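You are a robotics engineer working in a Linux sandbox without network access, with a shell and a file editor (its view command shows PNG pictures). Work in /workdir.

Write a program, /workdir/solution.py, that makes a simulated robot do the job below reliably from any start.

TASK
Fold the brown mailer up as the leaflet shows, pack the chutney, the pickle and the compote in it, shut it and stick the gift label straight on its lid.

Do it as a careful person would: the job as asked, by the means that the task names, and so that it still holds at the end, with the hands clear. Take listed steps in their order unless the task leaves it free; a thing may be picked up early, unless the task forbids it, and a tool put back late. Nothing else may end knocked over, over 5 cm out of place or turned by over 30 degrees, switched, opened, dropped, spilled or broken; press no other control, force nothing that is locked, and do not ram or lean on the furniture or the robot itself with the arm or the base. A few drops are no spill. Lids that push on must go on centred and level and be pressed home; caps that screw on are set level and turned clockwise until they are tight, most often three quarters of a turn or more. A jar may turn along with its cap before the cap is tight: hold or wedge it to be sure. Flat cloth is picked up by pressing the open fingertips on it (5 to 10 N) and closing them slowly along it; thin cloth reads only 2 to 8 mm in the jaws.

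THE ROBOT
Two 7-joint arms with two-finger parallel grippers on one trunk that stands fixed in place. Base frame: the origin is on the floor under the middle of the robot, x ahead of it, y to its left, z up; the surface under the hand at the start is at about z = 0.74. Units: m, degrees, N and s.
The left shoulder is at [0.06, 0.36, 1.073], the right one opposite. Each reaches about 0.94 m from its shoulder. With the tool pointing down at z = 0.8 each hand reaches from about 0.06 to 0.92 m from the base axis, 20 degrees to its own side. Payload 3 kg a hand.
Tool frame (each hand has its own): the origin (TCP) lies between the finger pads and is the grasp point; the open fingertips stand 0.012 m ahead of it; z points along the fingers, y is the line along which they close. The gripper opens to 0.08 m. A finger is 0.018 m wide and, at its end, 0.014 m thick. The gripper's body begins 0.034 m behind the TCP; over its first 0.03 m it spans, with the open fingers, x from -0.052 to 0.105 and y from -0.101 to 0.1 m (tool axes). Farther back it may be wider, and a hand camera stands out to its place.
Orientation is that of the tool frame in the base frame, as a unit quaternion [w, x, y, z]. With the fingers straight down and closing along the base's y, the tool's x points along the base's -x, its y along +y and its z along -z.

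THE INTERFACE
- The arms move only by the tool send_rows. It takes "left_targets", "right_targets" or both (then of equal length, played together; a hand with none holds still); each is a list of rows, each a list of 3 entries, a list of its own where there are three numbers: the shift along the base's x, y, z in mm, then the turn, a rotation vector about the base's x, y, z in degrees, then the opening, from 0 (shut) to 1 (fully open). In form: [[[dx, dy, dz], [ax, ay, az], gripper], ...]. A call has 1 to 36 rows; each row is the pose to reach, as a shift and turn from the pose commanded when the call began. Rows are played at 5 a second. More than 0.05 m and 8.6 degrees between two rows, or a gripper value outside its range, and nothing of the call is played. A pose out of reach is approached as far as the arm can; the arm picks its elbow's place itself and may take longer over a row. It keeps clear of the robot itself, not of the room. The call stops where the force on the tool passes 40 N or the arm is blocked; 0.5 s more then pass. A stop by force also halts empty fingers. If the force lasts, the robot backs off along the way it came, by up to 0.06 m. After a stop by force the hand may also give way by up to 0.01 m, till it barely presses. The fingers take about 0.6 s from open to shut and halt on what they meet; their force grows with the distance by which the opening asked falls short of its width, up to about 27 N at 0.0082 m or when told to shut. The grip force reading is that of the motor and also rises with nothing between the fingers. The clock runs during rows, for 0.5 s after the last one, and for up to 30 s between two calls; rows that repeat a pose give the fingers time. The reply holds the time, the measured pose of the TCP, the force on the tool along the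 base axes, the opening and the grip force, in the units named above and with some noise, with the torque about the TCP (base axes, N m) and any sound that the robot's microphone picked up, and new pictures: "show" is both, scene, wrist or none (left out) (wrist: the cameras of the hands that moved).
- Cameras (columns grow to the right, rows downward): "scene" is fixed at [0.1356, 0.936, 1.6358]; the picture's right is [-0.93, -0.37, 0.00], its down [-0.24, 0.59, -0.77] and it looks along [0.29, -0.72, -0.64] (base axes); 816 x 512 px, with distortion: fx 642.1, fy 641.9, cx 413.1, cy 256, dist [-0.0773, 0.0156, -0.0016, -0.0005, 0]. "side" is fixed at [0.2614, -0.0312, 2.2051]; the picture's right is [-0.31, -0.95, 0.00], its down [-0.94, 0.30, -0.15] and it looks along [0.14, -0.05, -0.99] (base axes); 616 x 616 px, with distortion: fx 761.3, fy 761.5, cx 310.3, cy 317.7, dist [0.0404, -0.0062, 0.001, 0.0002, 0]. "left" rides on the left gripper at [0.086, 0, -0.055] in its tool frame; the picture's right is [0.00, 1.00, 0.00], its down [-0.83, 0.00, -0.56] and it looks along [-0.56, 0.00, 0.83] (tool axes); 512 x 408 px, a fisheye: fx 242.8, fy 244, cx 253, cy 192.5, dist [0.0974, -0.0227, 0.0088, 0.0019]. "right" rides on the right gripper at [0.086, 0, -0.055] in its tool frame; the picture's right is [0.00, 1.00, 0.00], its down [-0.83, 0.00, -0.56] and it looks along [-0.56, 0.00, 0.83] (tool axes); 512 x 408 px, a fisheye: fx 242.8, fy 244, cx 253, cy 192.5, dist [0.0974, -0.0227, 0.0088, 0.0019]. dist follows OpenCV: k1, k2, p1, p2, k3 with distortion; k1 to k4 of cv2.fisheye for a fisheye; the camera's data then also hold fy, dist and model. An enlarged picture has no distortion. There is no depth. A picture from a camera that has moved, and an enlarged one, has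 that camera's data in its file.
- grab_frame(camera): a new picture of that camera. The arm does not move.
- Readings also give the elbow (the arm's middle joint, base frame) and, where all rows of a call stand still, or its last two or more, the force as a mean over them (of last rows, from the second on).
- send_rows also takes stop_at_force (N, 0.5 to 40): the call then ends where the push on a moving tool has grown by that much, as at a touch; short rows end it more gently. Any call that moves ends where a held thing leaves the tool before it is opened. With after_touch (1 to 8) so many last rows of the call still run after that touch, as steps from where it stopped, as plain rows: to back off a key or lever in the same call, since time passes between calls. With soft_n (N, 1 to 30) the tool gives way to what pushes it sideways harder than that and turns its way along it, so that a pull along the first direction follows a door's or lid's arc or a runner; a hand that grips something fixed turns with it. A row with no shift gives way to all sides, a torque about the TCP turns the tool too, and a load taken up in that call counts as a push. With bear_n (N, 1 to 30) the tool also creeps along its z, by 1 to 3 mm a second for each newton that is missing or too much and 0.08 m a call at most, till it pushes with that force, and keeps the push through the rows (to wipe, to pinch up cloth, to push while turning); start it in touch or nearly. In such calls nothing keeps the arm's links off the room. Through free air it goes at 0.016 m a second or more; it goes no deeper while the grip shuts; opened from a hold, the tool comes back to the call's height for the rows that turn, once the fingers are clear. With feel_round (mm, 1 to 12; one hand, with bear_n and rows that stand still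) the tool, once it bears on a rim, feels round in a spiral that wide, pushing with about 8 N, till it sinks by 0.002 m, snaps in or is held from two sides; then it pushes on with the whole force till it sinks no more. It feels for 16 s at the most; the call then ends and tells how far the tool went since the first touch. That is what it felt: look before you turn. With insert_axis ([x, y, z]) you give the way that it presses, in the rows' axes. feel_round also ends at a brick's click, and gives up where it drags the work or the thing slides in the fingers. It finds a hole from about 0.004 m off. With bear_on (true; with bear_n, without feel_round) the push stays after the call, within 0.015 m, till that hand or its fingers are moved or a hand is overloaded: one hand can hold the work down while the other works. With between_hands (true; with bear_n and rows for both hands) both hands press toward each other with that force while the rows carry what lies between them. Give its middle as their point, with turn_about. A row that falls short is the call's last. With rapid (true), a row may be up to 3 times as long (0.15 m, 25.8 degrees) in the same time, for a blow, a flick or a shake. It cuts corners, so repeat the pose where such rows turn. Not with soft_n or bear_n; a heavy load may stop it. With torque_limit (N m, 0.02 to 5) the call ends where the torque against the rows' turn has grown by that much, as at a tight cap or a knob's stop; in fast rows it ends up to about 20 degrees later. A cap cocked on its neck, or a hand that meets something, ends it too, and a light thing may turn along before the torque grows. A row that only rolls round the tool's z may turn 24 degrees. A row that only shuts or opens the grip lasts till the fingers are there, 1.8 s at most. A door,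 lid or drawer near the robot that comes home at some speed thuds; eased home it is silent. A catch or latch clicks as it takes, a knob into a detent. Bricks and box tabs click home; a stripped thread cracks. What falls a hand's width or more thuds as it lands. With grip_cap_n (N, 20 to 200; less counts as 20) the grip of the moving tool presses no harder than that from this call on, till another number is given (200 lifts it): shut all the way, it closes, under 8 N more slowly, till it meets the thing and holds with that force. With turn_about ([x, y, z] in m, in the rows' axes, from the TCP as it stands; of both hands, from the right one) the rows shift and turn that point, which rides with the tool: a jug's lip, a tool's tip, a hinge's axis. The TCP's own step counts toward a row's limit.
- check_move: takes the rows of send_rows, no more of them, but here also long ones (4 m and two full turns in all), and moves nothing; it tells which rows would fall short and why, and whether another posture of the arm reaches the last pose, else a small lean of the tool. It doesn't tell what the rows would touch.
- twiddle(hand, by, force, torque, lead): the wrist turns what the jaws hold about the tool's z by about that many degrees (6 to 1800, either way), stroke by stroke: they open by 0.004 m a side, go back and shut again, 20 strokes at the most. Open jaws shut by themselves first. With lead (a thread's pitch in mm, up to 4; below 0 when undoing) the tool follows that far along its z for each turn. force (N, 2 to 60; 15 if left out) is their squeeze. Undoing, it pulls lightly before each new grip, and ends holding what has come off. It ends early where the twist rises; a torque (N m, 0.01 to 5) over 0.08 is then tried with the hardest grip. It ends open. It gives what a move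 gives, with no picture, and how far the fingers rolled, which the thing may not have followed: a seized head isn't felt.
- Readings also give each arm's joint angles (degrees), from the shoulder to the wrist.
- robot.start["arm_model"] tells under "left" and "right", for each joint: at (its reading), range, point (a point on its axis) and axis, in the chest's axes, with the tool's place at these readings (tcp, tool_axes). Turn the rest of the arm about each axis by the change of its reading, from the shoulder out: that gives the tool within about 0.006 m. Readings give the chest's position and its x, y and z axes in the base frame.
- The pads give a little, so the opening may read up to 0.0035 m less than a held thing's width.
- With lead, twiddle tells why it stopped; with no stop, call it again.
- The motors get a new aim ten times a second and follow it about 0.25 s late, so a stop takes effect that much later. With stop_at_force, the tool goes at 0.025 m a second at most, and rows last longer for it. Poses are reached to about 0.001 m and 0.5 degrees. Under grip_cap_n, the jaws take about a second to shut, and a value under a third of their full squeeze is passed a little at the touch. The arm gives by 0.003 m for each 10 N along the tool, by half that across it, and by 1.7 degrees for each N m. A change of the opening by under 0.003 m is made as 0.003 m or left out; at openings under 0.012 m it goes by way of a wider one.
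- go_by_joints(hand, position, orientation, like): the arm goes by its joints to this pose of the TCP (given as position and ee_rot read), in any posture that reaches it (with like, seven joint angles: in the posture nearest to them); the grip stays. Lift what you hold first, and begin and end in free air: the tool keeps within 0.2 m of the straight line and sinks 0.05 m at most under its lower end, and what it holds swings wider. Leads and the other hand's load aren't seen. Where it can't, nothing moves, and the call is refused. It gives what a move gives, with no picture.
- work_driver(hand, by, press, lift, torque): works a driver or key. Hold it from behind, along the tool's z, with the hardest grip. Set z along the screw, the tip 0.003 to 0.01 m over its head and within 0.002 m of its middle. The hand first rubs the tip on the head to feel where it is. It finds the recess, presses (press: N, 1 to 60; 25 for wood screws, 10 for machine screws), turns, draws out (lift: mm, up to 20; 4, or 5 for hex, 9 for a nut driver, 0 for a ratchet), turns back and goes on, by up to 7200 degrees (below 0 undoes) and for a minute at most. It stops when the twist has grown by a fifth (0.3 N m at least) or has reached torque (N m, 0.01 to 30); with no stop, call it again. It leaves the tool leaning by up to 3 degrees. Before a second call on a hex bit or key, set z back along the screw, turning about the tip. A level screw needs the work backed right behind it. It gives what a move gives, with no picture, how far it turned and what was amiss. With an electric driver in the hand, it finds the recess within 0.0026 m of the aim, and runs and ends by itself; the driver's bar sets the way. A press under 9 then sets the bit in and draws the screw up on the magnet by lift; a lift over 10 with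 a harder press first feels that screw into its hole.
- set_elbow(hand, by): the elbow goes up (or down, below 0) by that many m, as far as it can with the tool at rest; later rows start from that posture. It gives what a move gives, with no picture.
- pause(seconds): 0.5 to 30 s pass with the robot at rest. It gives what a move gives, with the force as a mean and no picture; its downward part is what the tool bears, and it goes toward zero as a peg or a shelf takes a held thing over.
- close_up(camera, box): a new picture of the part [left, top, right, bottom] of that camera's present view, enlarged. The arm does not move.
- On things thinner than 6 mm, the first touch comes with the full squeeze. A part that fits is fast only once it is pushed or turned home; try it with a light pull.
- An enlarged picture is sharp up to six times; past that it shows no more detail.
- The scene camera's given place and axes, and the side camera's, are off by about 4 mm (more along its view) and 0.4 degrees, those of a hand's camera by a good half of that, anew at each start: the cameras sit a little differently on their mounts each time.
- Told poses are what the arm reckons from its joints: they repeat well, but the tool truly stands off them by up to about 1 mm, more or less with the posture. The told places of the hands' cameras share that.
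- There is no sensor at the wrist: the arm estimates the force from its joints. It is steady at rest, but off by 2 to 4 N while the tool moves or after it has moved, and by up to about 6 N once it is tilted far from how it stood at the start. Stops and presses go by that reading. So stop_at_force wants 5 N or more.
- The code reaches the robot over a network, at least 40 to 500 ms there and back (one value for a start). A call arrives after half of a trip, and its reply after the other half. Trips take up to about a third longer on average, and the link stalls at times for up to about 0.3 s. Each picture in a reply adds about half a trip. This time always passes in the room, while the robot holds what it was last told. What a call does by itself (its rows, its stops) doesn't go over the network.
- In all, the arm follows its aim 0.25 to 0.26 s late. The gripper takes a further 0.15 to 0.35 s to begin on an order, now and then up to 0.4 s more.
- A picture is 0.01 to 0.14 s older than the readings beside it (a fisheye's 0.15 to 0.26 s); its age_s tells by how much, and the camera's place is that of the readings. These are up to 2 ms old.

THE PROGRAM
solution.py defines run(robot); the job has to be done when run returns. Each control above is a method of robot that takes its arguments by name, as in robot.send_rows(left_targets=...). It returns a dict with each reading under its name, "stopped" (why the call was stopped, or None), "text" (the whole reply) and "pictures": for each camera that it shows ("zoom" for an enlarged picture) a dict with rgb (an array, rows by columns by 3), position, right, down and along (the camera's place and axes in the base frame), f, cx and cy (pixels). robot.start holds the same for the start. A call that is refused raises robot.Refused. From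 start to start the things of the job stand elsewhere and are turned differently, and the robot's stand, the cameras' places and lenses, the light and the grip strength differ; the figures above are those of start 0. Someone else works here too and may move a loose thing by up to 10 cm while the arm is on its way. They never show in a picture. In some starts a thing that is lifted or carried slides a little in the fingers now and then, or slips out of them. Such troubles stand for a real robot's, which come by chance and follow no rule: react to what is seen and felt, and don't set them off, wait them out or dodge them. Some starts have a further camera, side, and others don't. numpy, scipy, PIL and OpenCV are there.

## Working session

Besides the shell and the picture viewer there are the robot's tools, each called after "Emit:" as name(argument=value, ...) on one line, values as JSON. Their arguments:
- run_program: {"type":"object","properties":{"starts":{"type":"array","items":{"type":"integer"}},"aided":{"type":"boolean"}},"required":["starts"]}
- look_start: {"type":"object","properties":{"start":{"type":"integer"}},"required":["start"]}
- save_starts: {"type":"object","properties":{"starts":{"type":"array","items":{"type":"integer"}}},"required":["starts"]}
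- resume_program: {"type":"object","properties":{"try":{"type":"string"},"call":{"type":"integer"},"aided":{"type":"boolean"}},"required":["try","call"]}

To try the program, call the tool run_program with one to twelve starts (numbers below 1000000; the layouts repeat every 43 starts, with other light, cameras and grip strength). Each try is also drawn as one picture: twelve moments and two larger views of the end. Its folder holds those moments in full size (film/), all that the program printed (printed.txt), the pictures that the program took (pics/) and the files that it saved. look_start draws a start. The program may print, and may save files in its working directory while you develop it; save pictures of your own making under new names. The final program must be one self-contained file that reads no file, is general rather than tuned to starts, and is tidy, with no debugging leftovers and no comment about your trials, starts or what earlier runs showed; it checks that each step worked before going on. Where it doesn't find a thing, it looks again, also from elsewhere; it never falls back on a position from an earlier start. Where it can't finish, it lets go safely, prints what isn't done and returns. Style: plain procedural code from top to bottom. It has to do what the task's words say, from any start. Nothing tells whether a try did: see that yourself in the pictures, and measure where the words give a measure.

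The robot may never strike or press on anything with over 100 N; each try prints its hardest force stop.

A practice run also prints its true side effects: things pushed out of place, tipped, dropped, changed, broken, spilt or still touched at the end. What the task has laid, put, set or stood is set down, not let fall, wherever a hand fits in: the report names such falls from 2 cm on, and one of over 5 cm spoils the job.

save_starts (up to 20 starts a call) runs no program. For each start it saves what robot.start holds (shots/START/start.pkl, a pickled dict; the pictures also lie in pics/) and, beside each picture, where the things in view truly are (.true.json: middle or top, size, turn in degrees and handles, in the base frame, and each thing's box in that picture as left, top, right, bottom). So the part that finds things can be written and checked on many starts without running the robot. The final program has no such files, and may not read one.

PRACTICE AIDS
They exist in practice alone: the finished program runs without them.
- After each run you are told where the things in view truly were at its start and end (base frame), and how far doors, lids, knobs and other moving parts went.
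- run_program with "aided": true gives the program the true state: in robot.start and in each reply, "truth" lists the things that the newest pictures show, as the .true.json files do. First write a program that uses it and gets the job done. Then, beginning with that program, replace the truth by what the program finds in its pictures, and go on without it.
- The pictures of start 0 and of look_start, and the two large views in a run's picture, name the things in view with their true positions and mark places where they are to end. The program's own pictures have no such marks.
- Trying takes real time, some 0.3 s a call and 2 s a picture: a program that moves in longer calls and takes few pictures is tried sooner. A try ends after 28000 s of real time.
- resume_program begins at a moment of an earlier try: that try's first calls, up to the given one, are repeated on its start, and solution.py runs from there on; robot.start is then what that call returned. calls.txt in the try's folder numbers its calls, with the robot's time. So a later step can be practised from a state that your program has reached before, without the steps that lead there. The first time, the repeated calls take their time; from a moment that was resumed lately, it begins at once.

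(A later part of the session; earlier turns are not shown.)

```bash
cd /workdir && sed -n 820,1230p solution.py
```

```text
                    for other, jar in S['jars'].items() if other != name] + [52])
        return room - 0.03 * abs(yaw) - 0.8 * abs(lean) - 2 * strain(place[:2] + 210 * sin(lean) * along(yaw))

    return max(((yaw, lean) for yaw in range(-75, 76, 15) for lean in leans), key=merit)


def seek_jar(name):
    """Look for a jar from above where it was, and if need be from places round about."""
    for shift in ((0, 0), (0, 0), (-70, 0), (0, 90), (70, 0), (0, -40)):
        aim = S['jars'][name][:2] + shift
        hover('left', jar_pose(aim, 130, choose_grip(name, aim), 80))
        if name in spot_jars():
            return S['jars'][name][:2]
    raise RuntimeError(f'the {name} is not found')


def pick_jar(name):
    """Take a jar by its sides with the left hand and lift it a little; gives the hand's lean."""
    for _ in range(6):
        place = seek_jar(name)
        grip = choose_grip(name, place)
        move('left', jar_pose(place, 130, grip, 80), jar_pose(place, JAR_HEIGHT + 22, grip, 80))
        spot_jars()
        if np.linalg.norm(S['jars'][name][:2] - place) > 6:
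            continue
        if move('left', jar_pose(place, GRIP_HEIGHT, grip, 80), speed=80):
            set_jaws('left', 0)
            if holds_jar():
                rise('left', 15)
            if holds_jar():
                S['carrier'] = 'left'
                return grip[1]
        set_jaws('left', 80)
    raise RuntimeError(f'the {name} could not be picked up')


def carry_jar(name, goal, grip):
    """Carry the held jar to a place; just over the table if a way round the other jars is free. False if it is lost."""
    start, goal, parts = S['jars'][name][:2], goal[:2], np.linspace(0, 1, 14)[:, None]
    vias = plan_grid((start + goal) / 2, 200, 20).reshape(-1, 1, 3)[..., :2]
    ways = np.hstack([start + parts * (vias - start), vias + parts * (goal - vias)])

    def crowding(points, room):
        distances = np.linalg.norm(ways[:, :, None] - points[:, :2], axis=3).min(2, initial=room)
        return np.minimum(distances[:, 0], distances[:, -1]) - distances.min(1)

    marks = folded(MARK_POINT, MARK_PANEL, S['place'], S['folds'])[::8]
    hindered = crowding(np.array([jar for other, jar in S['jars'].items() if other != name]), 74)
    trouble = (hindered + 3 * crowding(marks[marks[:, 2] > TABLE + 30], 140) + strain(ways).max(1)
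               + shortfall('clearance', ways, 80) + shortfall('inland', ways, 35))
    best = np.argmin(100 * trouble + np.linalg.norm(np.diff(ways, axis=1), axis=(1, 2)))
    height = GRIP_HEIGHT + (15 if hindered[best] < 4 else JAR_HEIGHT + 12)
    move('left', *((vec(*point, TABLE + height + 12), S['left'][1], 0) for point in (start, vias[best, 0])),
         jar_pose(goal, height, grip, 0), speed=200)
    S['jars'][name][:2] = S['left'][0][:2]
    return holds_jar()


def set_jar_down(place, floor, grip, opening):
    """Lower the held jar till it stands, and let go; False if it was lost before."""
    if move('left', jar_pose(place, floor + GRIP_HEIGHT + 12, grip, 0)):
        move('left', jar_pose(place, floor + GRIP_HEIGHT - 1, grip, 0), speed=20)
    held = holds_jar()
    set_jaws('left', opening)
    S['carrier'] = None
    return held


def put_aside(name, lean, route):
    """Stand the held jar on a free spot left of the mailer; False if it was lost on the way."""
    spot = parking_spot(name, route)
    grip = choose_grip(name, spot, [lean])
    return carry_jar(name, spot, grip) and set_jar_down(spot, 0, grip, 80)


def park_jar(name, route):
    for _ in range(3):
        if put_aside(name, pick_jar(name), route):
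            return
    raise RuntimeError(f'the {name} could not be moved aside')


def blank_poses(height):
    """A fingertip over each side wall; or further forward, over the back ears, if a wrist would be cramped."""
    x = min((0, 50, 100), key=lambda x: max(0, *(350 - wrist_reach(hand, x, 145, [S['place']])[0] for hand in HANDS)))
    return {hand: [pose_at((x, side * 145, height))] for hand, side in SIDE.items()}


def slide_blank(route):
    """Press a fingertip on each side of the blank and slide it along the route."""
    if not move_both(blank_poses(8)):
        return
    S['unloaded'] = {hand: force(hand)[2] for hand in HANDS}
    move_both(blank_poses(0), speed=15)
    for hand in HANDS:
        press_down(hand, 12)
    held = {hand: (to_box(S[hand][0]), rz(-S['place'][2]) @ S[hand][1]) for hand in HANDS}
    move_both({hand: [(to_world(point, place), rz(place[2]) @ rotation, 0) for place in route[1:]]
               for hand, (point, rotation) in held.items()}, speed=22)
    S['place'] = min(route, key=lambda place: np.linalg.norm(to_world(held['left'][0], place) - measured('left')[0]))


def view_blank():
    for poses in ({hand: [shifted(S[hand], (0, 0, max(TABLE + 150 - S[hand][0][2], 0)))] for hand in HANDS},
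                  blank_poses(150)):
        move_both(poses, speed=220)
    for hand in HANDS:
        raise_elbow(hand)
    observe(HANDS)


def make_room():
    """Move the jars that are in the way, then slide the blank to where both hands can work on it."""
    goal = choose_workplace()
    for _ in range(12):
        route = plan_slide(goal)
        hindering = [name for name, jar in S['jars'].items() if in_the_way(vec(*jar[:2], TABLE)[None], route)[0]]
        if hindering:
            hover('right', (vec(450, -330, TABLE + 220), DOWN, 80))
            for name in hindering:
                park_jar(name, route)
        expected = S['place']
        view_blank()
        if np.linalg.norm(S['place'] - expected) > 15:
            continue
        if (abs(S['place'] - goal) < (8, 12, 2.5)).all():
            return
        slide_blank(plan_slide(goal))
        view_blank()
    raise RuntimeError('the mailer could not be slid to a free place')


# ---------------------------------------------------------------- folding the tray

SPLAY = 14  # a held back ear is turned outward this far, which takes the hand's camera out of the front ear's way


def finger_pose(hand, x, y, z, opening, lean=0, finger=1):
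    """Put the inner face of the outer (1) or inner (-1) fingertip at a point; y and lean count outward."""
    side = SIDE[hand]
    return pose_at((x, side * y, z), rx(-side * lean) @ DOWN, opening, (0, finger * side * opening / 2, 12))


def underside(angle, length):
    """A point on the underside of a raised flap, outward and upward from its crease."""
    return vec(0, 1.5) + length * along(angle) + 1.5 * along(angle - 90)


def hold_flat(hand):
    """Keep the blank pressed down with both open fingertips; they are set anew if it has moved."""
    side = SIDE[hand]
    y, lean = (160, 18) if S['folds'][hand + ' inner'] > 10 else (215, 12)
    for _ in range(4):
        pose = pose_at((0, side * y, 3), rx(-side * lean) @ rz(-90 * side) @ DOWN, 80)
        if np.linalg.norm(S[hand][0] - pose[0]) < 13:
            press_down(hand, 26)
            return
        hover(OTHER[hand], finger_pose(OTHER[hand], 0, 200, 135, 80, finger=0))
        hover(hand, pose)
        move(hand, shifted(pose, (0, 0, 7)))
        touch_down(hand, pose, 26)
        observe([OTHER[hand]])
    raise RuntimeError('the blank could not be held down')


def lift_flap(hand, x, crease, length, bite):
    """Raise a flat flap by friction: a pad pushes on its edge and carries that up along its arc."""
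    def pad(out, up, lean=3.5):
        return finger_pose(hand, x, crease + out, up, 80, lean)

    hover(hand, pad(length + 8, 7))
    move(hand, pad(length + 8, 7))
    if move(hand, pad(length + 6, 0.2), pad(length - bite, 0.2), speed=25):
        arc = [pad(*((length - bite) * along(angle) + (0, 0.2))) for angle in range(6, 67, 6)]
        move(hand, *arc, pad(*(length * along(66) + 6)), pad(length + 6, length * sin(66), 10))


def bend_flap(hand, x, crease, length, farthest, last_lean, last_opening):
    """Get a finger behind a raised flap and lay the flap over, so that it stays bent."""
    def pad(point, lean=20, opening=80):
        return finger_pose(hand, x, crease + point[0], point[1], opening, lean)

    def over(angle):
        return pad(underside(angle, np.interp(angle, (70, 110), (length - 12, 50))),
                   np.interp(angle, (70, 130), (20, last_lean)), np.interp(angle, (90, 130), (80, last_opening)))

    hover(hand, pad((length + 10, 9)))
    move(hand, pad((length + 10, 9)))
    scoop = [pad(underside(angle, length) - np.interp(angle, (20, 65), (17, 12)) * along(70))
             for angle in np.arange(20, 66, 7.5)]
    if move(hand, *scoop, *map(over, [*range(75, farthest - 8, 10), farthest - 6, farthest - 3, farthest]), dwell=1):
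        move(hand, *map(over, range(farthest - 10, 70, -12)), pad((40, 60)))


def inspect(hand, x, y, **expected):
    """Look down on the mailer from above a point; the folds named should have come to these angles."""
    hover(hand, finger_pose(hand, x, y, 135, 80, finger=0))
    S['folds'].update(expected)
    observe([hand], *expected)


def crease_flaps(hand):
    """Stand this side's ears up and start its inner wall, while the other hand holds the blank."""
    for name, x, crease, length, enough in ((hand + ' back ear', 92, 105, 62, 80),
                                            (hand + ' front ear', -92, 105, 62, 80),
                                            (hand + ' inner', 0, 184.5, 66, 18)):
        for attempt in range(6):
            hold_flat(OTHER[hand])
            if S['folds'][name] < 18:
                lift_flap(hand, x, crease, length, 4 + attempt % 3)
                inspect(hand, max(x, -40), crease + 40, **{name: 29})
            else:
                bend_flap(hand, x, crease, length, 176, 12, 30)
                inspect(hand, max(x, -40), crease + 60, **{name: 91})
            if S['folds'][name] > enough:
                break
        else:
            raise RuntimeError(f'the {name} flap could not be creased')


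def ear_pose(hand, way, wall, lean, opening, away, splay):
    """Pinch pose on an upright ear of the back (way 1) or front (-1) wall, which is raised by `wall`.

    The ear is turned outward about its own crease by `splay`.
    """
    out, up = 50 * along(wall) + 42 * along(wall + 90) + away * along(90 - lean)
    swing = turn(-SIDE[hand] * splay * vec(cos(wall), 0, way * sin(wall)))
    return pose_at(vec(way * 66.5, SIDE[hand] * 105, 1.5) + swing @ vec(way * out, 0, up),
                   swing @ ry(way * lean) @ DOWN, opening, (0, 0, 0))


def raise_wall(hand, name, lean, sweep, keep=False):
    """Pinch the wall's ear and turn with it. Unless told to keep it, ease it back and let go."""
    way, start = (1 if name == 'back' else -1), S['folds'][name]

    def pinch(wall, opening=0, away=0):
        return ear_pose(hand, way, wall, lean - (wall - start), opening, away, keep * SPLAY * (wall - start) / sweep)

    hover(hand, pinch(start, 40, 35))
    move(hand, pinch(start, 40, 35), pinch(start, 40))
    set_jaws(hand, 0, 4)
    raised = gap(hand) > 1.2 and move(hand, *map(pinch, np.linspace(start, start + sweep, 9)[1:]))
    if raised and keep:
        return True
    if raised:
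        move(hand, *map(pinch, np.linspace(start + sweep, 0.565 * (start + sweep) - 6, 5)[1:]))
    set_jaws(hand, 40, 2)
    move(hand, (S[hand][0] - 45 * S[hand][1][:, 2], S[hand][1], 40))
    return False


def crease_front_wall():
    """Bend the front wall up in strokes till it stays high enough for a finger to drag it."""
    for _ in range(5):
        hold_flat('left')
        start = S['folds']['front']
        sweep = min(87 - start, 64)
        raise_wall('right', 'front', sweep - 52, sweep)
        inspect('right', -40, 175, front=0.565 * (start + sweep) - 9)
        if S['folds']['front'] > 33:
            return
    raise RuntimeError('the front wall could not be creased')


def stand_back_wall():
    """Raise the back wall in strokes, as the hand can turn only so far; the last one keeps hold."""
    for _ in range(6):
        hold_flat('right')
        start = S['folds']['back']
        if start < 22:
            raise_wall('left', 'back', 50 + start / 8, 56)
        elif raise_wall('left', 'back', 56, 95 - start, keep=True):
            S['folds'].update({'back': 91, 'left back ear': 90 - SPLAY})
            return
        hover('left', finger_pose('left', 20, 280, 135, 80, finger=0))
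        S['folds']['back'] = 0.565 * (start + 52) - 12
        observe(HANDS, 'back')
    raise RuntimeError('the back wall could not be raised')


def prong_pose(x, z, opening=55):
    """The right hand's fingers lie across the right ears; (x, z) is the front finger's lower inner edge."""
    return pose_at((x, -105, z), rx(78) @ rz(-90) @ DOWN, opening, (-9.5, -opening / 2, 3))


def front_ear_top(wall):
    """Where a finger lying on the front ear's upper corner touches it."""
    def edge(part):
        out, up = (64 - 13.5 * part) * along(wall) + (37.5 + 24.5 * part) * along(wall + 90)
        return vec(-66.5 - out, 1.5 + up)

    return edge(0.32) if wall < 61 else edge(0) + (9, 0)


def hold_both_walls():
    """Drag the front wall up by its ear with one finger; the other finger lands on the back ear."""
    inspect('right', -40, 200, front=S['folds']['front'])
    start = S['folds']['front']
    above = prong_pose(*front_ear_top(start) + (0, 25))
    go_by_joints('right', shifted(above, (0, -70, 110)), 10)
    move('right', shifted(above, (0, 0, 30)), above)
    move('right', prong_pose(*front_ear_top(start) - (0, 5.5)), speed=30)
    move('right', *(prong_pose(*front_ear_top(wall) - (0, 5.5)) for wall in np.linspace(start, 90, 9)[1:]), speed=60)
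    move('right', prong_pose(*front_ear_top(90) + (5, -6.5), 47), dwell=3)
    corner = to_world((66.5, 105, 0))
    move('left', (corner + rz(SPLAY) @ (S['left'][0] - corner), rz(SPLAY) @ S['left'][1], 0), speed=15)
    set_jaws('left', 40)
    move('left', shifted(S['left'], (0, 0, 35)), pose_at((-5, 125, 120), DOWN, 40))
    S['folds']['left back ear'] = 90
    inspect('left', -20, 270, front=91, back=91)
    return min(S['folds']['front'], S['folds']['back']) > 85


def withdraw_prongs():
    move('right', shifted(S['right'], (0, 0, 15), 62), shifted(S['right'], (0, -70, 130), 62))
    go_by_joints('right', finger_pose('right', -20, 270, 170, 80, finger=0),
                 later=finger_pose('right', 0, *side_wall_point(88, 100, 44), 0, -10, 0))


def side_wall_point(outer, inner, length):
    """A point on the inner wall, given the directions of the outer and the inner wall."""
    return (vec(108.5, 1.5) + 69 * along(outer) + 7 * along(outer + 0.13 * (inner - outer))
            + length * along(inner))


def raise_side_wall(hand):
    """Pinch the upright inner wall and carry it up, which creases the outer wall."""
    def pinch(outer, opening=0):
        lean = np.interp(outer, (0, 40), (4, -10))
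        return finger_pose(hand, 0, *side_wall_point(outer, 90 - lean, 44), opening, lean, 0)

    astride = finger_pose(hand, 0, *side_wall_point(0, S['folds'][hand + ' inner'], 44), 60, 4, 0)
    hover(hand, astride)
    if move(hand, astride) and move(hand, pinch(0, 40)) and set_jaws(hand, 0, 4) and gap(hand) > 1.2:
        move(hand, *map(pinch, [*np.linspace(0, 88, 8)[1:], 75, 60, 45]))
    set_jaws(hand, 50, 2)


def roll_in(hand):
    """With one finger behind the inner wall and one on the ridge, roll the wall over the ears."""
    def behind(outer, inner, length):
        return side_wall_point(outer, inner, length) + 1.5 * along(inner - 90)

    def claw(outer, inner, length):
        point = behind(outer, inner, length)
        span = vec(108.5, 0) + underside(outer, 73) - point
        lean = max(0, np.degrees(np.arcsin(10 / np.linalg.norm(span)) - np.arctan2(span[1], span[0])))
        return finger_pose(hand, 0, *point, span @ along(-lean), lean, -1)

    ready = finger_pose(hand, 0, 195, 100, 66, 40, -1)
    hover(hand, ready)
    return (move(hand, ready, *(finger_pose(hand, 0, *behind(44, inner, 50), 66, 40, -1)
                                for inner in (100, 115, 130, 146)), claw(48, 148, 48), dwell=2)
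            and move(hand, claw(65, 158, 48), claw(80, 170, 48), claw(88, 185, 48))
            and move(hand, claw(90, 205, 46), claw(90, 225, 46), claw(90, 243, 50), speed=60))


def roll_side(hand):
    """Crease the side's inner and outer wall and roll them over the ears."""
    outer, ridge, inner = (hand + ' ' + name for name in ('outer', 'ridge', 'inner'))
    for _ in range(7):
        if hand == 'right':
            hold_left_ridge()
        if S['folds'][outer] <= 30 and S['folds'][inner] <= 50:
            bend_flap(hand, 0, 184.5, 66, 150, 25, 80)
            inspect(hand, -20, 270, **{inner: 72})
        elif S['folds'][outer] <= 30:
            raise_side_wall(hand)
            S['folds'][inner] = 55
            inspect(hand, -20, 270, **{outer: 37})
        elif roll_in(hand):
            S['clicks'] = 0
            return
        else:
            S['folds'].update({ridge: 6, inner: 72})
            inspect(hand, -20, 270, **{outer: 50})
    raise RuntimeError(f'the {hand} wall could not be rolled in')


def latch(hand):
    """Crease the ridge with the palm, then draw the tabs toward their slots step by step, bearing down after each.

    The palm moves inward as it presses, since the ridge's edge does so too. True once both tabs have clicked.
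    """
    def astride(y, z, opening):
        return finger_pose(hand, 0, y, z, opening, finger=0)

    def clicks_home(opening):
        move(hand, astride(116, 27.5, S[hand][2]), *[astride(116, 27.5, opening)] * 4, astride(116, 18, opening),
             speed=12, dwell=12)
        return S['clicks'] > 1

    move(hand, astride(99, 34, 22), astride(100, 34, 18), astride(101, 34, 14), speed=15, dwell=3)
    felt = SIDE[hand] * tip_of(hand)[1] + gap(hand) / 2
    S['place'][1] += SIDE[hand] * (felt - 109.2)  # the outer finger lies on the outer wall
    move(hand, astride(101, 35, 44), dwell=2)
    move(hand, astride(123, 34, 70), astride(123, 29, 70), astride(119, 24, 70), astride(116, 18, 70), speed=15)
    command('pause', seconds=5)
    latched = any(map(clicks_home, (31, 26, 21, 16, 12)))
    if latched:
        move(hand, astride(115, 18, gap(hand) + 12), astride(114, 16, gap(hand) + 12), speed=4, dwell=12)
    move(hand, astride(SIDE[hand] * tip_of(hand)[1], 34, 44), dwell=2)
    if latched:
        rise(hand, 80)
        S['locked'] += [f'{hand} {name}' for name in ('outer', 'ridge', 'inner', 'front ear', 'back ear')]
        S['locked'] += ['front', 'back']
        S['folds'].update(dict.fromkeys(S['locked'], 90))
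        inspect(hand, -20, 270)
    return latched
```

```bash
cd /workdir && sed -n 1230,1640p solution.py
```

```text
def hold_left_ridge():
    """Keep the mailer down with the left palm on its finished wall; the palm is set anew if it has moved."""
    def palm(y, z):
        return pose_at((0, y, z), rx(-12) @ DOWN, 80, (0, -30, -35))

    for _ in range(3):
        if np.linalg.norm(S['left'][0] - palm(114, 68)[0]) < 9:
            return
        rise_to('left', TABLE + 110)
        observe(['right'])
        go_by_joints('left', shifted(palm(130, 200), (-20, 0, 0)), 25, palm(107, 80))
        move('left', palm(107, 130), palm(107, 82))
        move('left', palm(114, 76), speed=25)
        touch_down('left', palm(114, 72), 14)
        observe(['right'])


def crease_blank():
    for hand in HANDS:
        crease_flaps(hand)
    crease_front_wall()


def stand_walls():
    for _ in range(3):
        stand_back_wall()
        if hold_both_walls():
            return
        withdraw_prongs()
        S['folds'].update(front=40, back=38)
        observe(HANDS, 'front', 'back')
    raise RuntimeError('the front and back walls do not stay up')


def fold_left():
    roll_side('left')
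    for opening in (54, 58, 62):  # a front wall that is held too far in gets under the ridge
        move('right', shifted(S['right'], (0, 0, 0.5), opening), speed=0.5)
        if latch('left'):
            break
    else:
        raise RuntimeError('the left wall does not latch')
    withdraw_prongs()


def fold_right():
    roll_side('right')
    if not any(latch('right') for _ in range(3)):
        raise RuntimeError('the right wall does not latch')
    move('left', shifted(S['left'], (0, -7, 12)))
    inspect('left', -20, 270)


# ---------------------------------------------------------------- packing

PACKING = {'chutney': (4, 0), 'pickle': (-24, 30), 'compote': (-24, -33)}  # where the fingers fit beside each jar


def shift_tray():
    """Take the tray by its right wall and slide it to where the lid and the label are in easy reach."""
    places = np.array([(x, y, 0) for x in range(440, 541, 5) for y in np.arange(-200, 1, 10) + S['place'][1]])
    tray = np.array([to_world(rectangle(-67, 67, -110, 110), place) for place in places])
    goal = places[np.argmin(shortfall('inland', tray, 15) + shortfall('clearance', tray, 80)
                            + np.linalg.norm(places[:, :2] - (465, 30), axis=1) / 10)]
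    for _ in range(3):
        if (abs(S['place'] - goal) < (15, 30, 5)).all():
            return
        hover('right', finger_pose('right', -15, 105, 45, 45, finger=0))
        move('right', finger_pose('right', -15, 105, 45, 45, finger=0))
        set_jaws('right', 0)
        S['place'] = goal
        move('right', finger_pose('right', -15, 105, 45, 0, finger=0), speed=60)
        set_jaws('right', 45)
        inspect('right', -20, 270)


def round_the_wing(place):
    """Take the empty left hand to above a place, keeping clear of the lid's upright wing."""
    start, goal = to_box([S['left'][0], vec(*place[:2], TABLE)])[:, :2]
    corners = [(x, max(y, 290)) for x, y in (start, goal) if max(start[0], goal[0]) > 0]
    rise_to('left', TABLE + 140)
    move('left', *(pose_at((*point, 140), DOWN, 80) for point in corners + [goal]), speed=220)
    raise_elbow('left')


def jars_in_box():
    """How many jars stand in the tray."""
    round_the_wing(to_world((-15, 0, 0)))
    seen = find_jars(look('left')[0], S['place'], 140, 1, JAR_HEIGHT + 3)
    return sum((abs(to_box((x, y, TABLE))[:2]) < (50, 85)).all() for x, y, _ in seen)


def push_jar(start, end, opening):
    """Lower the fingertips into the tray at `start` and push on to `end`."""
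    move('left', pose_at((*start, 62), DOWN, opening))
    move('left', pose_at((*start, 30), DOWN, opening), pose_at((*end, 30), DOWN, opening), speed=60)
    back = 0.75 * vec(*end) + 0.25 * vec(*start)
    move('left', pose_at((*back, 32), DOWN, opening), pose_at((*back, 90), DOWN, opening))


def pack_jar(name):
    """Fetch a jar, lift it over the left wall and stand it in the tray."""
    before, upright = jars_in_box(), (S['place'][2], 0)
    for _ in range(5):
        round_the_wing(S['jars'][name])
        lean = pick_jar(name)
        if lean:  # a leaning hand doesn't fit in the tray
            put_aside(name, lean, [S['place']])
        elif carry_jar(name, to_world((-30, 290, 0)), upright):
            observe(['right'])
            if holds_jar() and move('left', pose_at((-30, 170, GRIP_HEIGHT + 15)), pose_at((-30, 160, 115)),
                                    pose_at((*PACKING[name], 115)), speed=220):
                set_jar_down(to_world((*PACKING[name], 0)), 3, upright, 60)
            S['jars'][name][:2] = S['left'][0][:2]
            if jars_in_box() > before:
                return
    raise RuntimeError(f'the {name} is not in the box')


def pack():
    go_by_joints('left', pose_at((-20, 300, 200), DOWN, 80), 0)
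    shift_tray()
    hover('right', finger_pose('right', -20, 345, 170, 80, finger=0))
    pack_jar('chutney')
    push_jar((-42, 0), (0, 0), 24)
    pack_jar('pickle')
    push_jar((-24, -18), (-24, 15), 0)
    pack_jar('compote')


# ---------------------------------------------------------------- shutting the lid

LID_HINGE, LID_LENGTH = vec(66.5, 70.5), 130  # x and z of the hinge


def side_pose(hand, x, y, z, opening, thickness=0):
    """The hand lies level and comes from its own side; the front finger's tip is at this point."""
    side = SIDE[hand]
    return pose_at((x, side * y, z), rx(-side * 90) @ rz(90 * side) @ DOWN, opening,
                   (0, side * (opening / 2 + thickness), 12))


def top_pose(x, z, opening, lean=0, thickness=0, y=0, finger=1):
    """The left hand closes along the box's x; its front (1) or back (-1) finger's tip is at this point."""
    return pose_at((x, y, z), ry(lean) @ rz(-90) @ DOWN, opening, (0, -finger * (opening / 2 + thickness), 12))


def outer_face(angle, length):
    """A point on the outer face of a flap of the upright lid, which is bent toward the robot by `angle`."""
    return length * along(angle + 90) + 1.5 * along(angle)


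def clamp_wing(hand):
    """Sweep the wing round and squeeze it flat on the lid."""
    def behind(angle, length, opening, thickness=0):
        return side_pose(hand, *(vec(66.5, 97) + outer_face(angle, length)), 155, opening, thickness)

    go_by_joints(hand, side_pose(hand, 95, 280, 230, S[hand][2], 14), 10)
    move(hand, side_pose(hand, 95, 200, 155, 60, 14), side_pose(hand, 95, 142, 155, 60, 14))
    move(hand, *(behind(angle, 47, 60, 14) for angle in range(0, 91, 15)),
         *(behind(*step) for step in ((100, 35, 60), (115, 37, 55), (130, 38, 48), (145, 38, 38), (160, 38, 26),
                                      (170, 38, 14))), side_pose(hand, 66.5, 59, 155, 0), speed=80, dwell=3)
    return gap(hand) > 4.5


def release_wing(hand):
    move(hand, side_pose(hand, 51.5, 59, 155, 30), side_pose(hand, 36.5, 59, 155, 60), dwell=1)
    move(hand, side_pose(hand, 36.5, 200, 155, 60))


def straighten_wing():
    """The long squeeze leaves the right wing bent too far in; a finger round its edge draws it back."""
    def hook(x, y, yaw=37):
        return pose_at((x, -y, 150), rz(-yaw) @ rx(80) @ rz(-90) @ DOWN, 0, (0, 14, 12))

    if move('right', hook(-25, 130, 10), hook(-25, 50), hook(21, 50)):
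        move('right', hook(21, 79), speed=50, dwell=1)
        move('right', hook(0, 79))
    move('right', hook(-25, 79), hook(-25, 130, 10), side_pose('right', 36.5, 280, 230, 0))


def hold_tuck_flap():
    hover('left', top_pose(31.5, 305, 70, y=290))
    move('left', top_pose(31.5, 305, 70), top_pose(31.5, 235, 70), speed=200)
    move('left', top_pose(66.5, 235, 0), dwell=3)
    move('left', top_pose(66.5, 231, 0), speed=20)
    return gap('left') > 1.2


def tuck_claw(lid):
    """The front finger holds the tuck flap bent under, the back finger lies on the lid."""
    tip = outer_face(118, 38) + (0, LID_LENGTH)
    return top_pose(*(LID_HINGE + rz(lid)[:2, :2] @ tip), (1.5 - tip[0]) / cos(50), 50 - lid)


def bend_tuck_flap():
    def behind(angle, length, thickness=0):
        return top_pose(*(LID_HINGE + (0, LID_LENGTH) + outer_face(angle, length)), 70,
                        np.interp(angle, (30, 100), (25, 50)), thickness)

    go_by_joints('left', top_pose(100, 320, S['left'][2], 25, 14, 250), 30)
    return (move('left', top_pose(100, 320, 70, 25, 14), top_pose(88, 245, 70, 25, 14))
            and move('left', *(behind(angle, 45, 14) for angle in (0, 15, 30, 45)),
                     *(behind(angle, 38) for angle in (55, 70, 85, 100, 118)), tuck_claw(0), speed=80, dwell=2))


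def lower_lid():
    """Swing the lid down till the tuck flap is inside the front wall, then press it home."""
    move('left', *map(tuck_claw, np.linspace(0, 55, 8)))
    move('left', *map(tuck_claw, (60, 65, 70)), speed=60)
    reach = np.linalg.norm(tip_of('left', (0, S['left'][2] / 2, 12))[::2] - LID_HINGE)
    move('left', *(top_pose(*(LID_HINGE + outer_face(lid, reach + further)), opening, lean, finger=-1)
                   for lid, further, lean, opening in ((72, 3, -18, 70), (76, 8, -12, 80), (82, 12, -6, 80),
                                                       (87, 16, 0, 80), (90, 16, 0, 80), (94, 16, 0, 80))),
         speed=30, dwell=2)
    rise('left', 70)


def shut():
    hover('left', pose_at((-20, 290, 200), DOWN, 80))
    observe(HANDS)
    if not (hold_tuck_flap() and clamp_wing('right')):
        raise RuntimeError('the right wing could not be creased')
    move('right', side_pose('right', 66.5, 59, 151, 0), speed=20)
    move('left', top_pose(41.5, 235, 50), dwell=2)
    move('left', top_pose(41.5, 315, 50), top_pose(41.5, 315, 50, y=290), speed=200)
    if not clamp_wing('left'):
        raise RuntimeError('the left wing could not be creased')
    release_wing('left')
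    move('left', side_pose('left', 36.5, 280, 230, 60))
    if not bend_tuck_flap():
        raise RuntimeError('the tuck flap could not be bent')
    release_wing('right')
    straighten_wing()
    lower_lid()
    closing = ('lid', 'tuck', 'left wing', 'right wing')
    inspect('left', -20, 200, **dict.fromkeys(closing, 90))
    if min(S['folds'][name] for name in closing) < 78:
        raise RuntimeError('the lid is not shut')
    S['locked'] += closing
    S['folds'].update(dict.fromkeys(closing, 90))


# ---------------------------------------------------------------- the gift label

LID_TOP, LABEL_SHIFT = 70.5, -20  # the leaflet shows the label right of the lid's middle
PITCH = 50  # of the fingers under the level


def pinch_pose(place, point, opening, swing, steeper=0):
    """The right fingertips at a point of this frame, the pads sloping forward.

    The hand is swung in the pads' plane, to the right (above 0) or the left, with its camera on the high side.
    """
    rotation = rz(place[2]) @ ry(PITCH + steeper - 90) @ rz(np.copysign(90, -swing - 1)) @ DOWN @ ry(abs(swing))
    return to_world(point, place) - rotation @ vec(0, 0, 12), rotation, opening


def peeling_path(swing):
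    """Down before the label's overhanging end, under it, and up along the arc on which it lifts."""
    return [pinch_pose(S['label'], (x - LABEL_LENGTH / 2, 0, LABEL_HEIGHT + z), opening, swing, steeper)
            for x, z, opening, steeper in ((0, 150, 38, 15), (-1, -4, 38, 0), (25, -4, 38, 0), (25, 11, 38, 0),
                                           (22, 19, 22, 0), (21.5, 20, 0, 0), (33, 45, 0, 0), (47, 77, 0, 4),
                                           (64, 140, 0, 8))]


def laying_path(swing):
    """Down till the label's hanging end touches the lid, then back along the arc that rolls the rest down."""
    return [pinch_pose(S['place'], (x, LABEL_SHIFT, LID_TOP + height), 0, swing) for x, height in
            ((5, 150), (5, 100), (5, 81), (-8, 70), (-21, 55), (-29, 40), (-33, 28), (-34, 19 + abs(swing) / 15))]


def spot_label():
    """Look down on the feeder, from several places if need be, and update the label's place."""
    for shift in ((0, 0), (0, 0), (0, 80), (70, 0), (-60, 0), (0, -60)):
        outward = S['label'][:2] + shift - S['shoulder']['right']
        aim = S['shoulder']['right'] + outward * np.clip(1, *vec(380, 690) / np.linalg.norm(outward))
        hover('right', (vec(*aim, TABLE + 230), DOWN, 38), 230)
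        label = find_label(look('right')[0], S['label'], 200, 1)
        if label is not None:
            S['label'] = label
            return
    raise RuntimeError('the label is not on its feeder')


def withdraw_right():
    """Bring the right hand, high over everything, to an upright posture beside the box."""
    rise_to('right', TABLE + 320)
    go_by_joints('right', pose_at((0, -340, 320), DOWN, 80))


def label_drift():
    """How far the label lies from where it was spotted; NaN if it isn't seen lying there."""
    label = find_label(look('right')[0], S['label'], 160, 1)
    return np.nan if label is None else np.linalg.norm(label[:2] - S['label'][:2])


def choose_swing(tried):
    """Bring the right hand over the label in a posture from which it can both peel it and lay it."""
    def effort(swing):
        return solve_arm('right', peeling_path(swing)[1], 10)[1] + abs(swing) / 15 + 5 * tried.count(swing)

    for swing in sorted((0, 20, -15, 35), key=effort):
        path = peeling_path(swing)
        go_by_joints('right', path[0], 10, path[1])
        if in_reach('right', path + laying_path(swing)):
            return swing
    raise RuntimeError('the label is out of reach')


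def peel_label(swing):
    """Pinch the end that overhangs the feeder and peel the label off. True once it has left the feeder."""
    above, before, under, touching, lifted, shut_on, *peeling = peeling_path(swing)
    move('right', above, blend(above, before, 0.4))
    if label_drift() > 8:
        return False
    if not (move('right', before, speed=100) and move('right', under, under, touching, lifted, speed=25)):
        move('right', before, above)
        return False
    move('right', shut_on, dwell=5)
    for pose in peeling:
        move('right', pose, speed=60)
    return not label_drift() < 15


def pin_pose(x, y, z, yaw=170):
    """The left fingertips at this point, with the hand and its camera turned away from the right hand."""
    return pose_at((x, y, z), rz(-yaw) @ ry(-25) @ DOWN, 24)


def lay_label(swing):
    """Roll the label down on the lid. Its far end is pinned there, as it may cling to the fingers that let go."""
    S['carrier'] = 'right'
    move('right', laying_path(swing)[0])
    observe(['left'])
    _, above, *rolling = laying_path(swing)
    if not (move('right', above, dwell=4) and move('right', *rolling, speed=40)):
        raise RuntimeError('the label could not be laid')
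    beside, behind = pin_pose(90, 220, 170, 90), pin_pose(100, LABEL_SHIFT, 130)
    pin = pin_pose(42, LABEL_SHIFT, LID_TOP + 4)
    if move('left', beside, behind, shifted(pin, (0, 0, 20))) and move('left', shifted(pin, (0, 0, 6)), speed=40):
        touch_down('left', pin, 12)
    set_jaws('right', 14, 4)
    S['carrier'] = None
    move('right', shifted(S['right'], (-35, 0, 0)), speed=20)
    move('right', shifted(S['right'], (-10, -20, 90)))
    move('left', shifted(S['left'], (0, 0, 20)), behind, beside)


def label_on_lid():
    """The label's place in the box frame, or None."""
    hover('left', pose_at((30, 0, 190), DOWN, 80))
    observe(['left'])
    label = find_label(look('left')[0], S['place'], 160, 1, LID_TOP)
    return None if label is None else vec(*to_box((*label[:2], TABLE))[:2], label[2] - S['place'][2])


def press_label(label):
    """Dab the label down with both fingertips, from its far end to its near end."""
    for x in np.linspace(48, -48, 8):
        above = pose_at((label[0] + x, label[1], LID_TOP + 6), DOWN, 30)
        move('left', shifted(S['left'], (0, 0, 9)), above)
        move('left', shifted(above, (0, 0, -9)), speed=15)
    rise('left', 120)


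def stick_label():
    withdraw_right()
    tried = []
    for _ in range(4):
        hover('left', pose_at((0, 260, 170), rx(-20) @ DOWN, 80))
        spot_label()
        tried.append(choose_swing(tried))
        if not peel_label(tried[-1]):
            continue
        lay_label(tried[-1])
        withdraw_right()
        label = label_on_lid()
        if label is not None:
            press_label(label)
            break
    label = label_on_lid()
    if label is None:
        raise RuntimeError('the label is not on the lid')
    if abs(label[2]) > 6 or abs(label[0]) > 14:
        raise RuntimeError('the label does not sit straight on the lid')


# ---------------------------------------------------------------- the job

STEPS = [survey, make_room, crease_blank, stand_walls, fold_left, fold_right, pack, shut, stick_label]


def run(robot):
    start_up(robot)
    for number, step in enumerate(STEPS):
        try:
            step()
        except (RuntimeError, ValueError, robot.Refused) as trouble:
            print(f'Stopped, as {trouble}.')
            print('Not done:', ', '.join(left.__name__.replace('_', ' ') for left in STEPS[number:]))
            let_go()
            return
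    print('The mailer is folded, packed, shut and labelled.')
```

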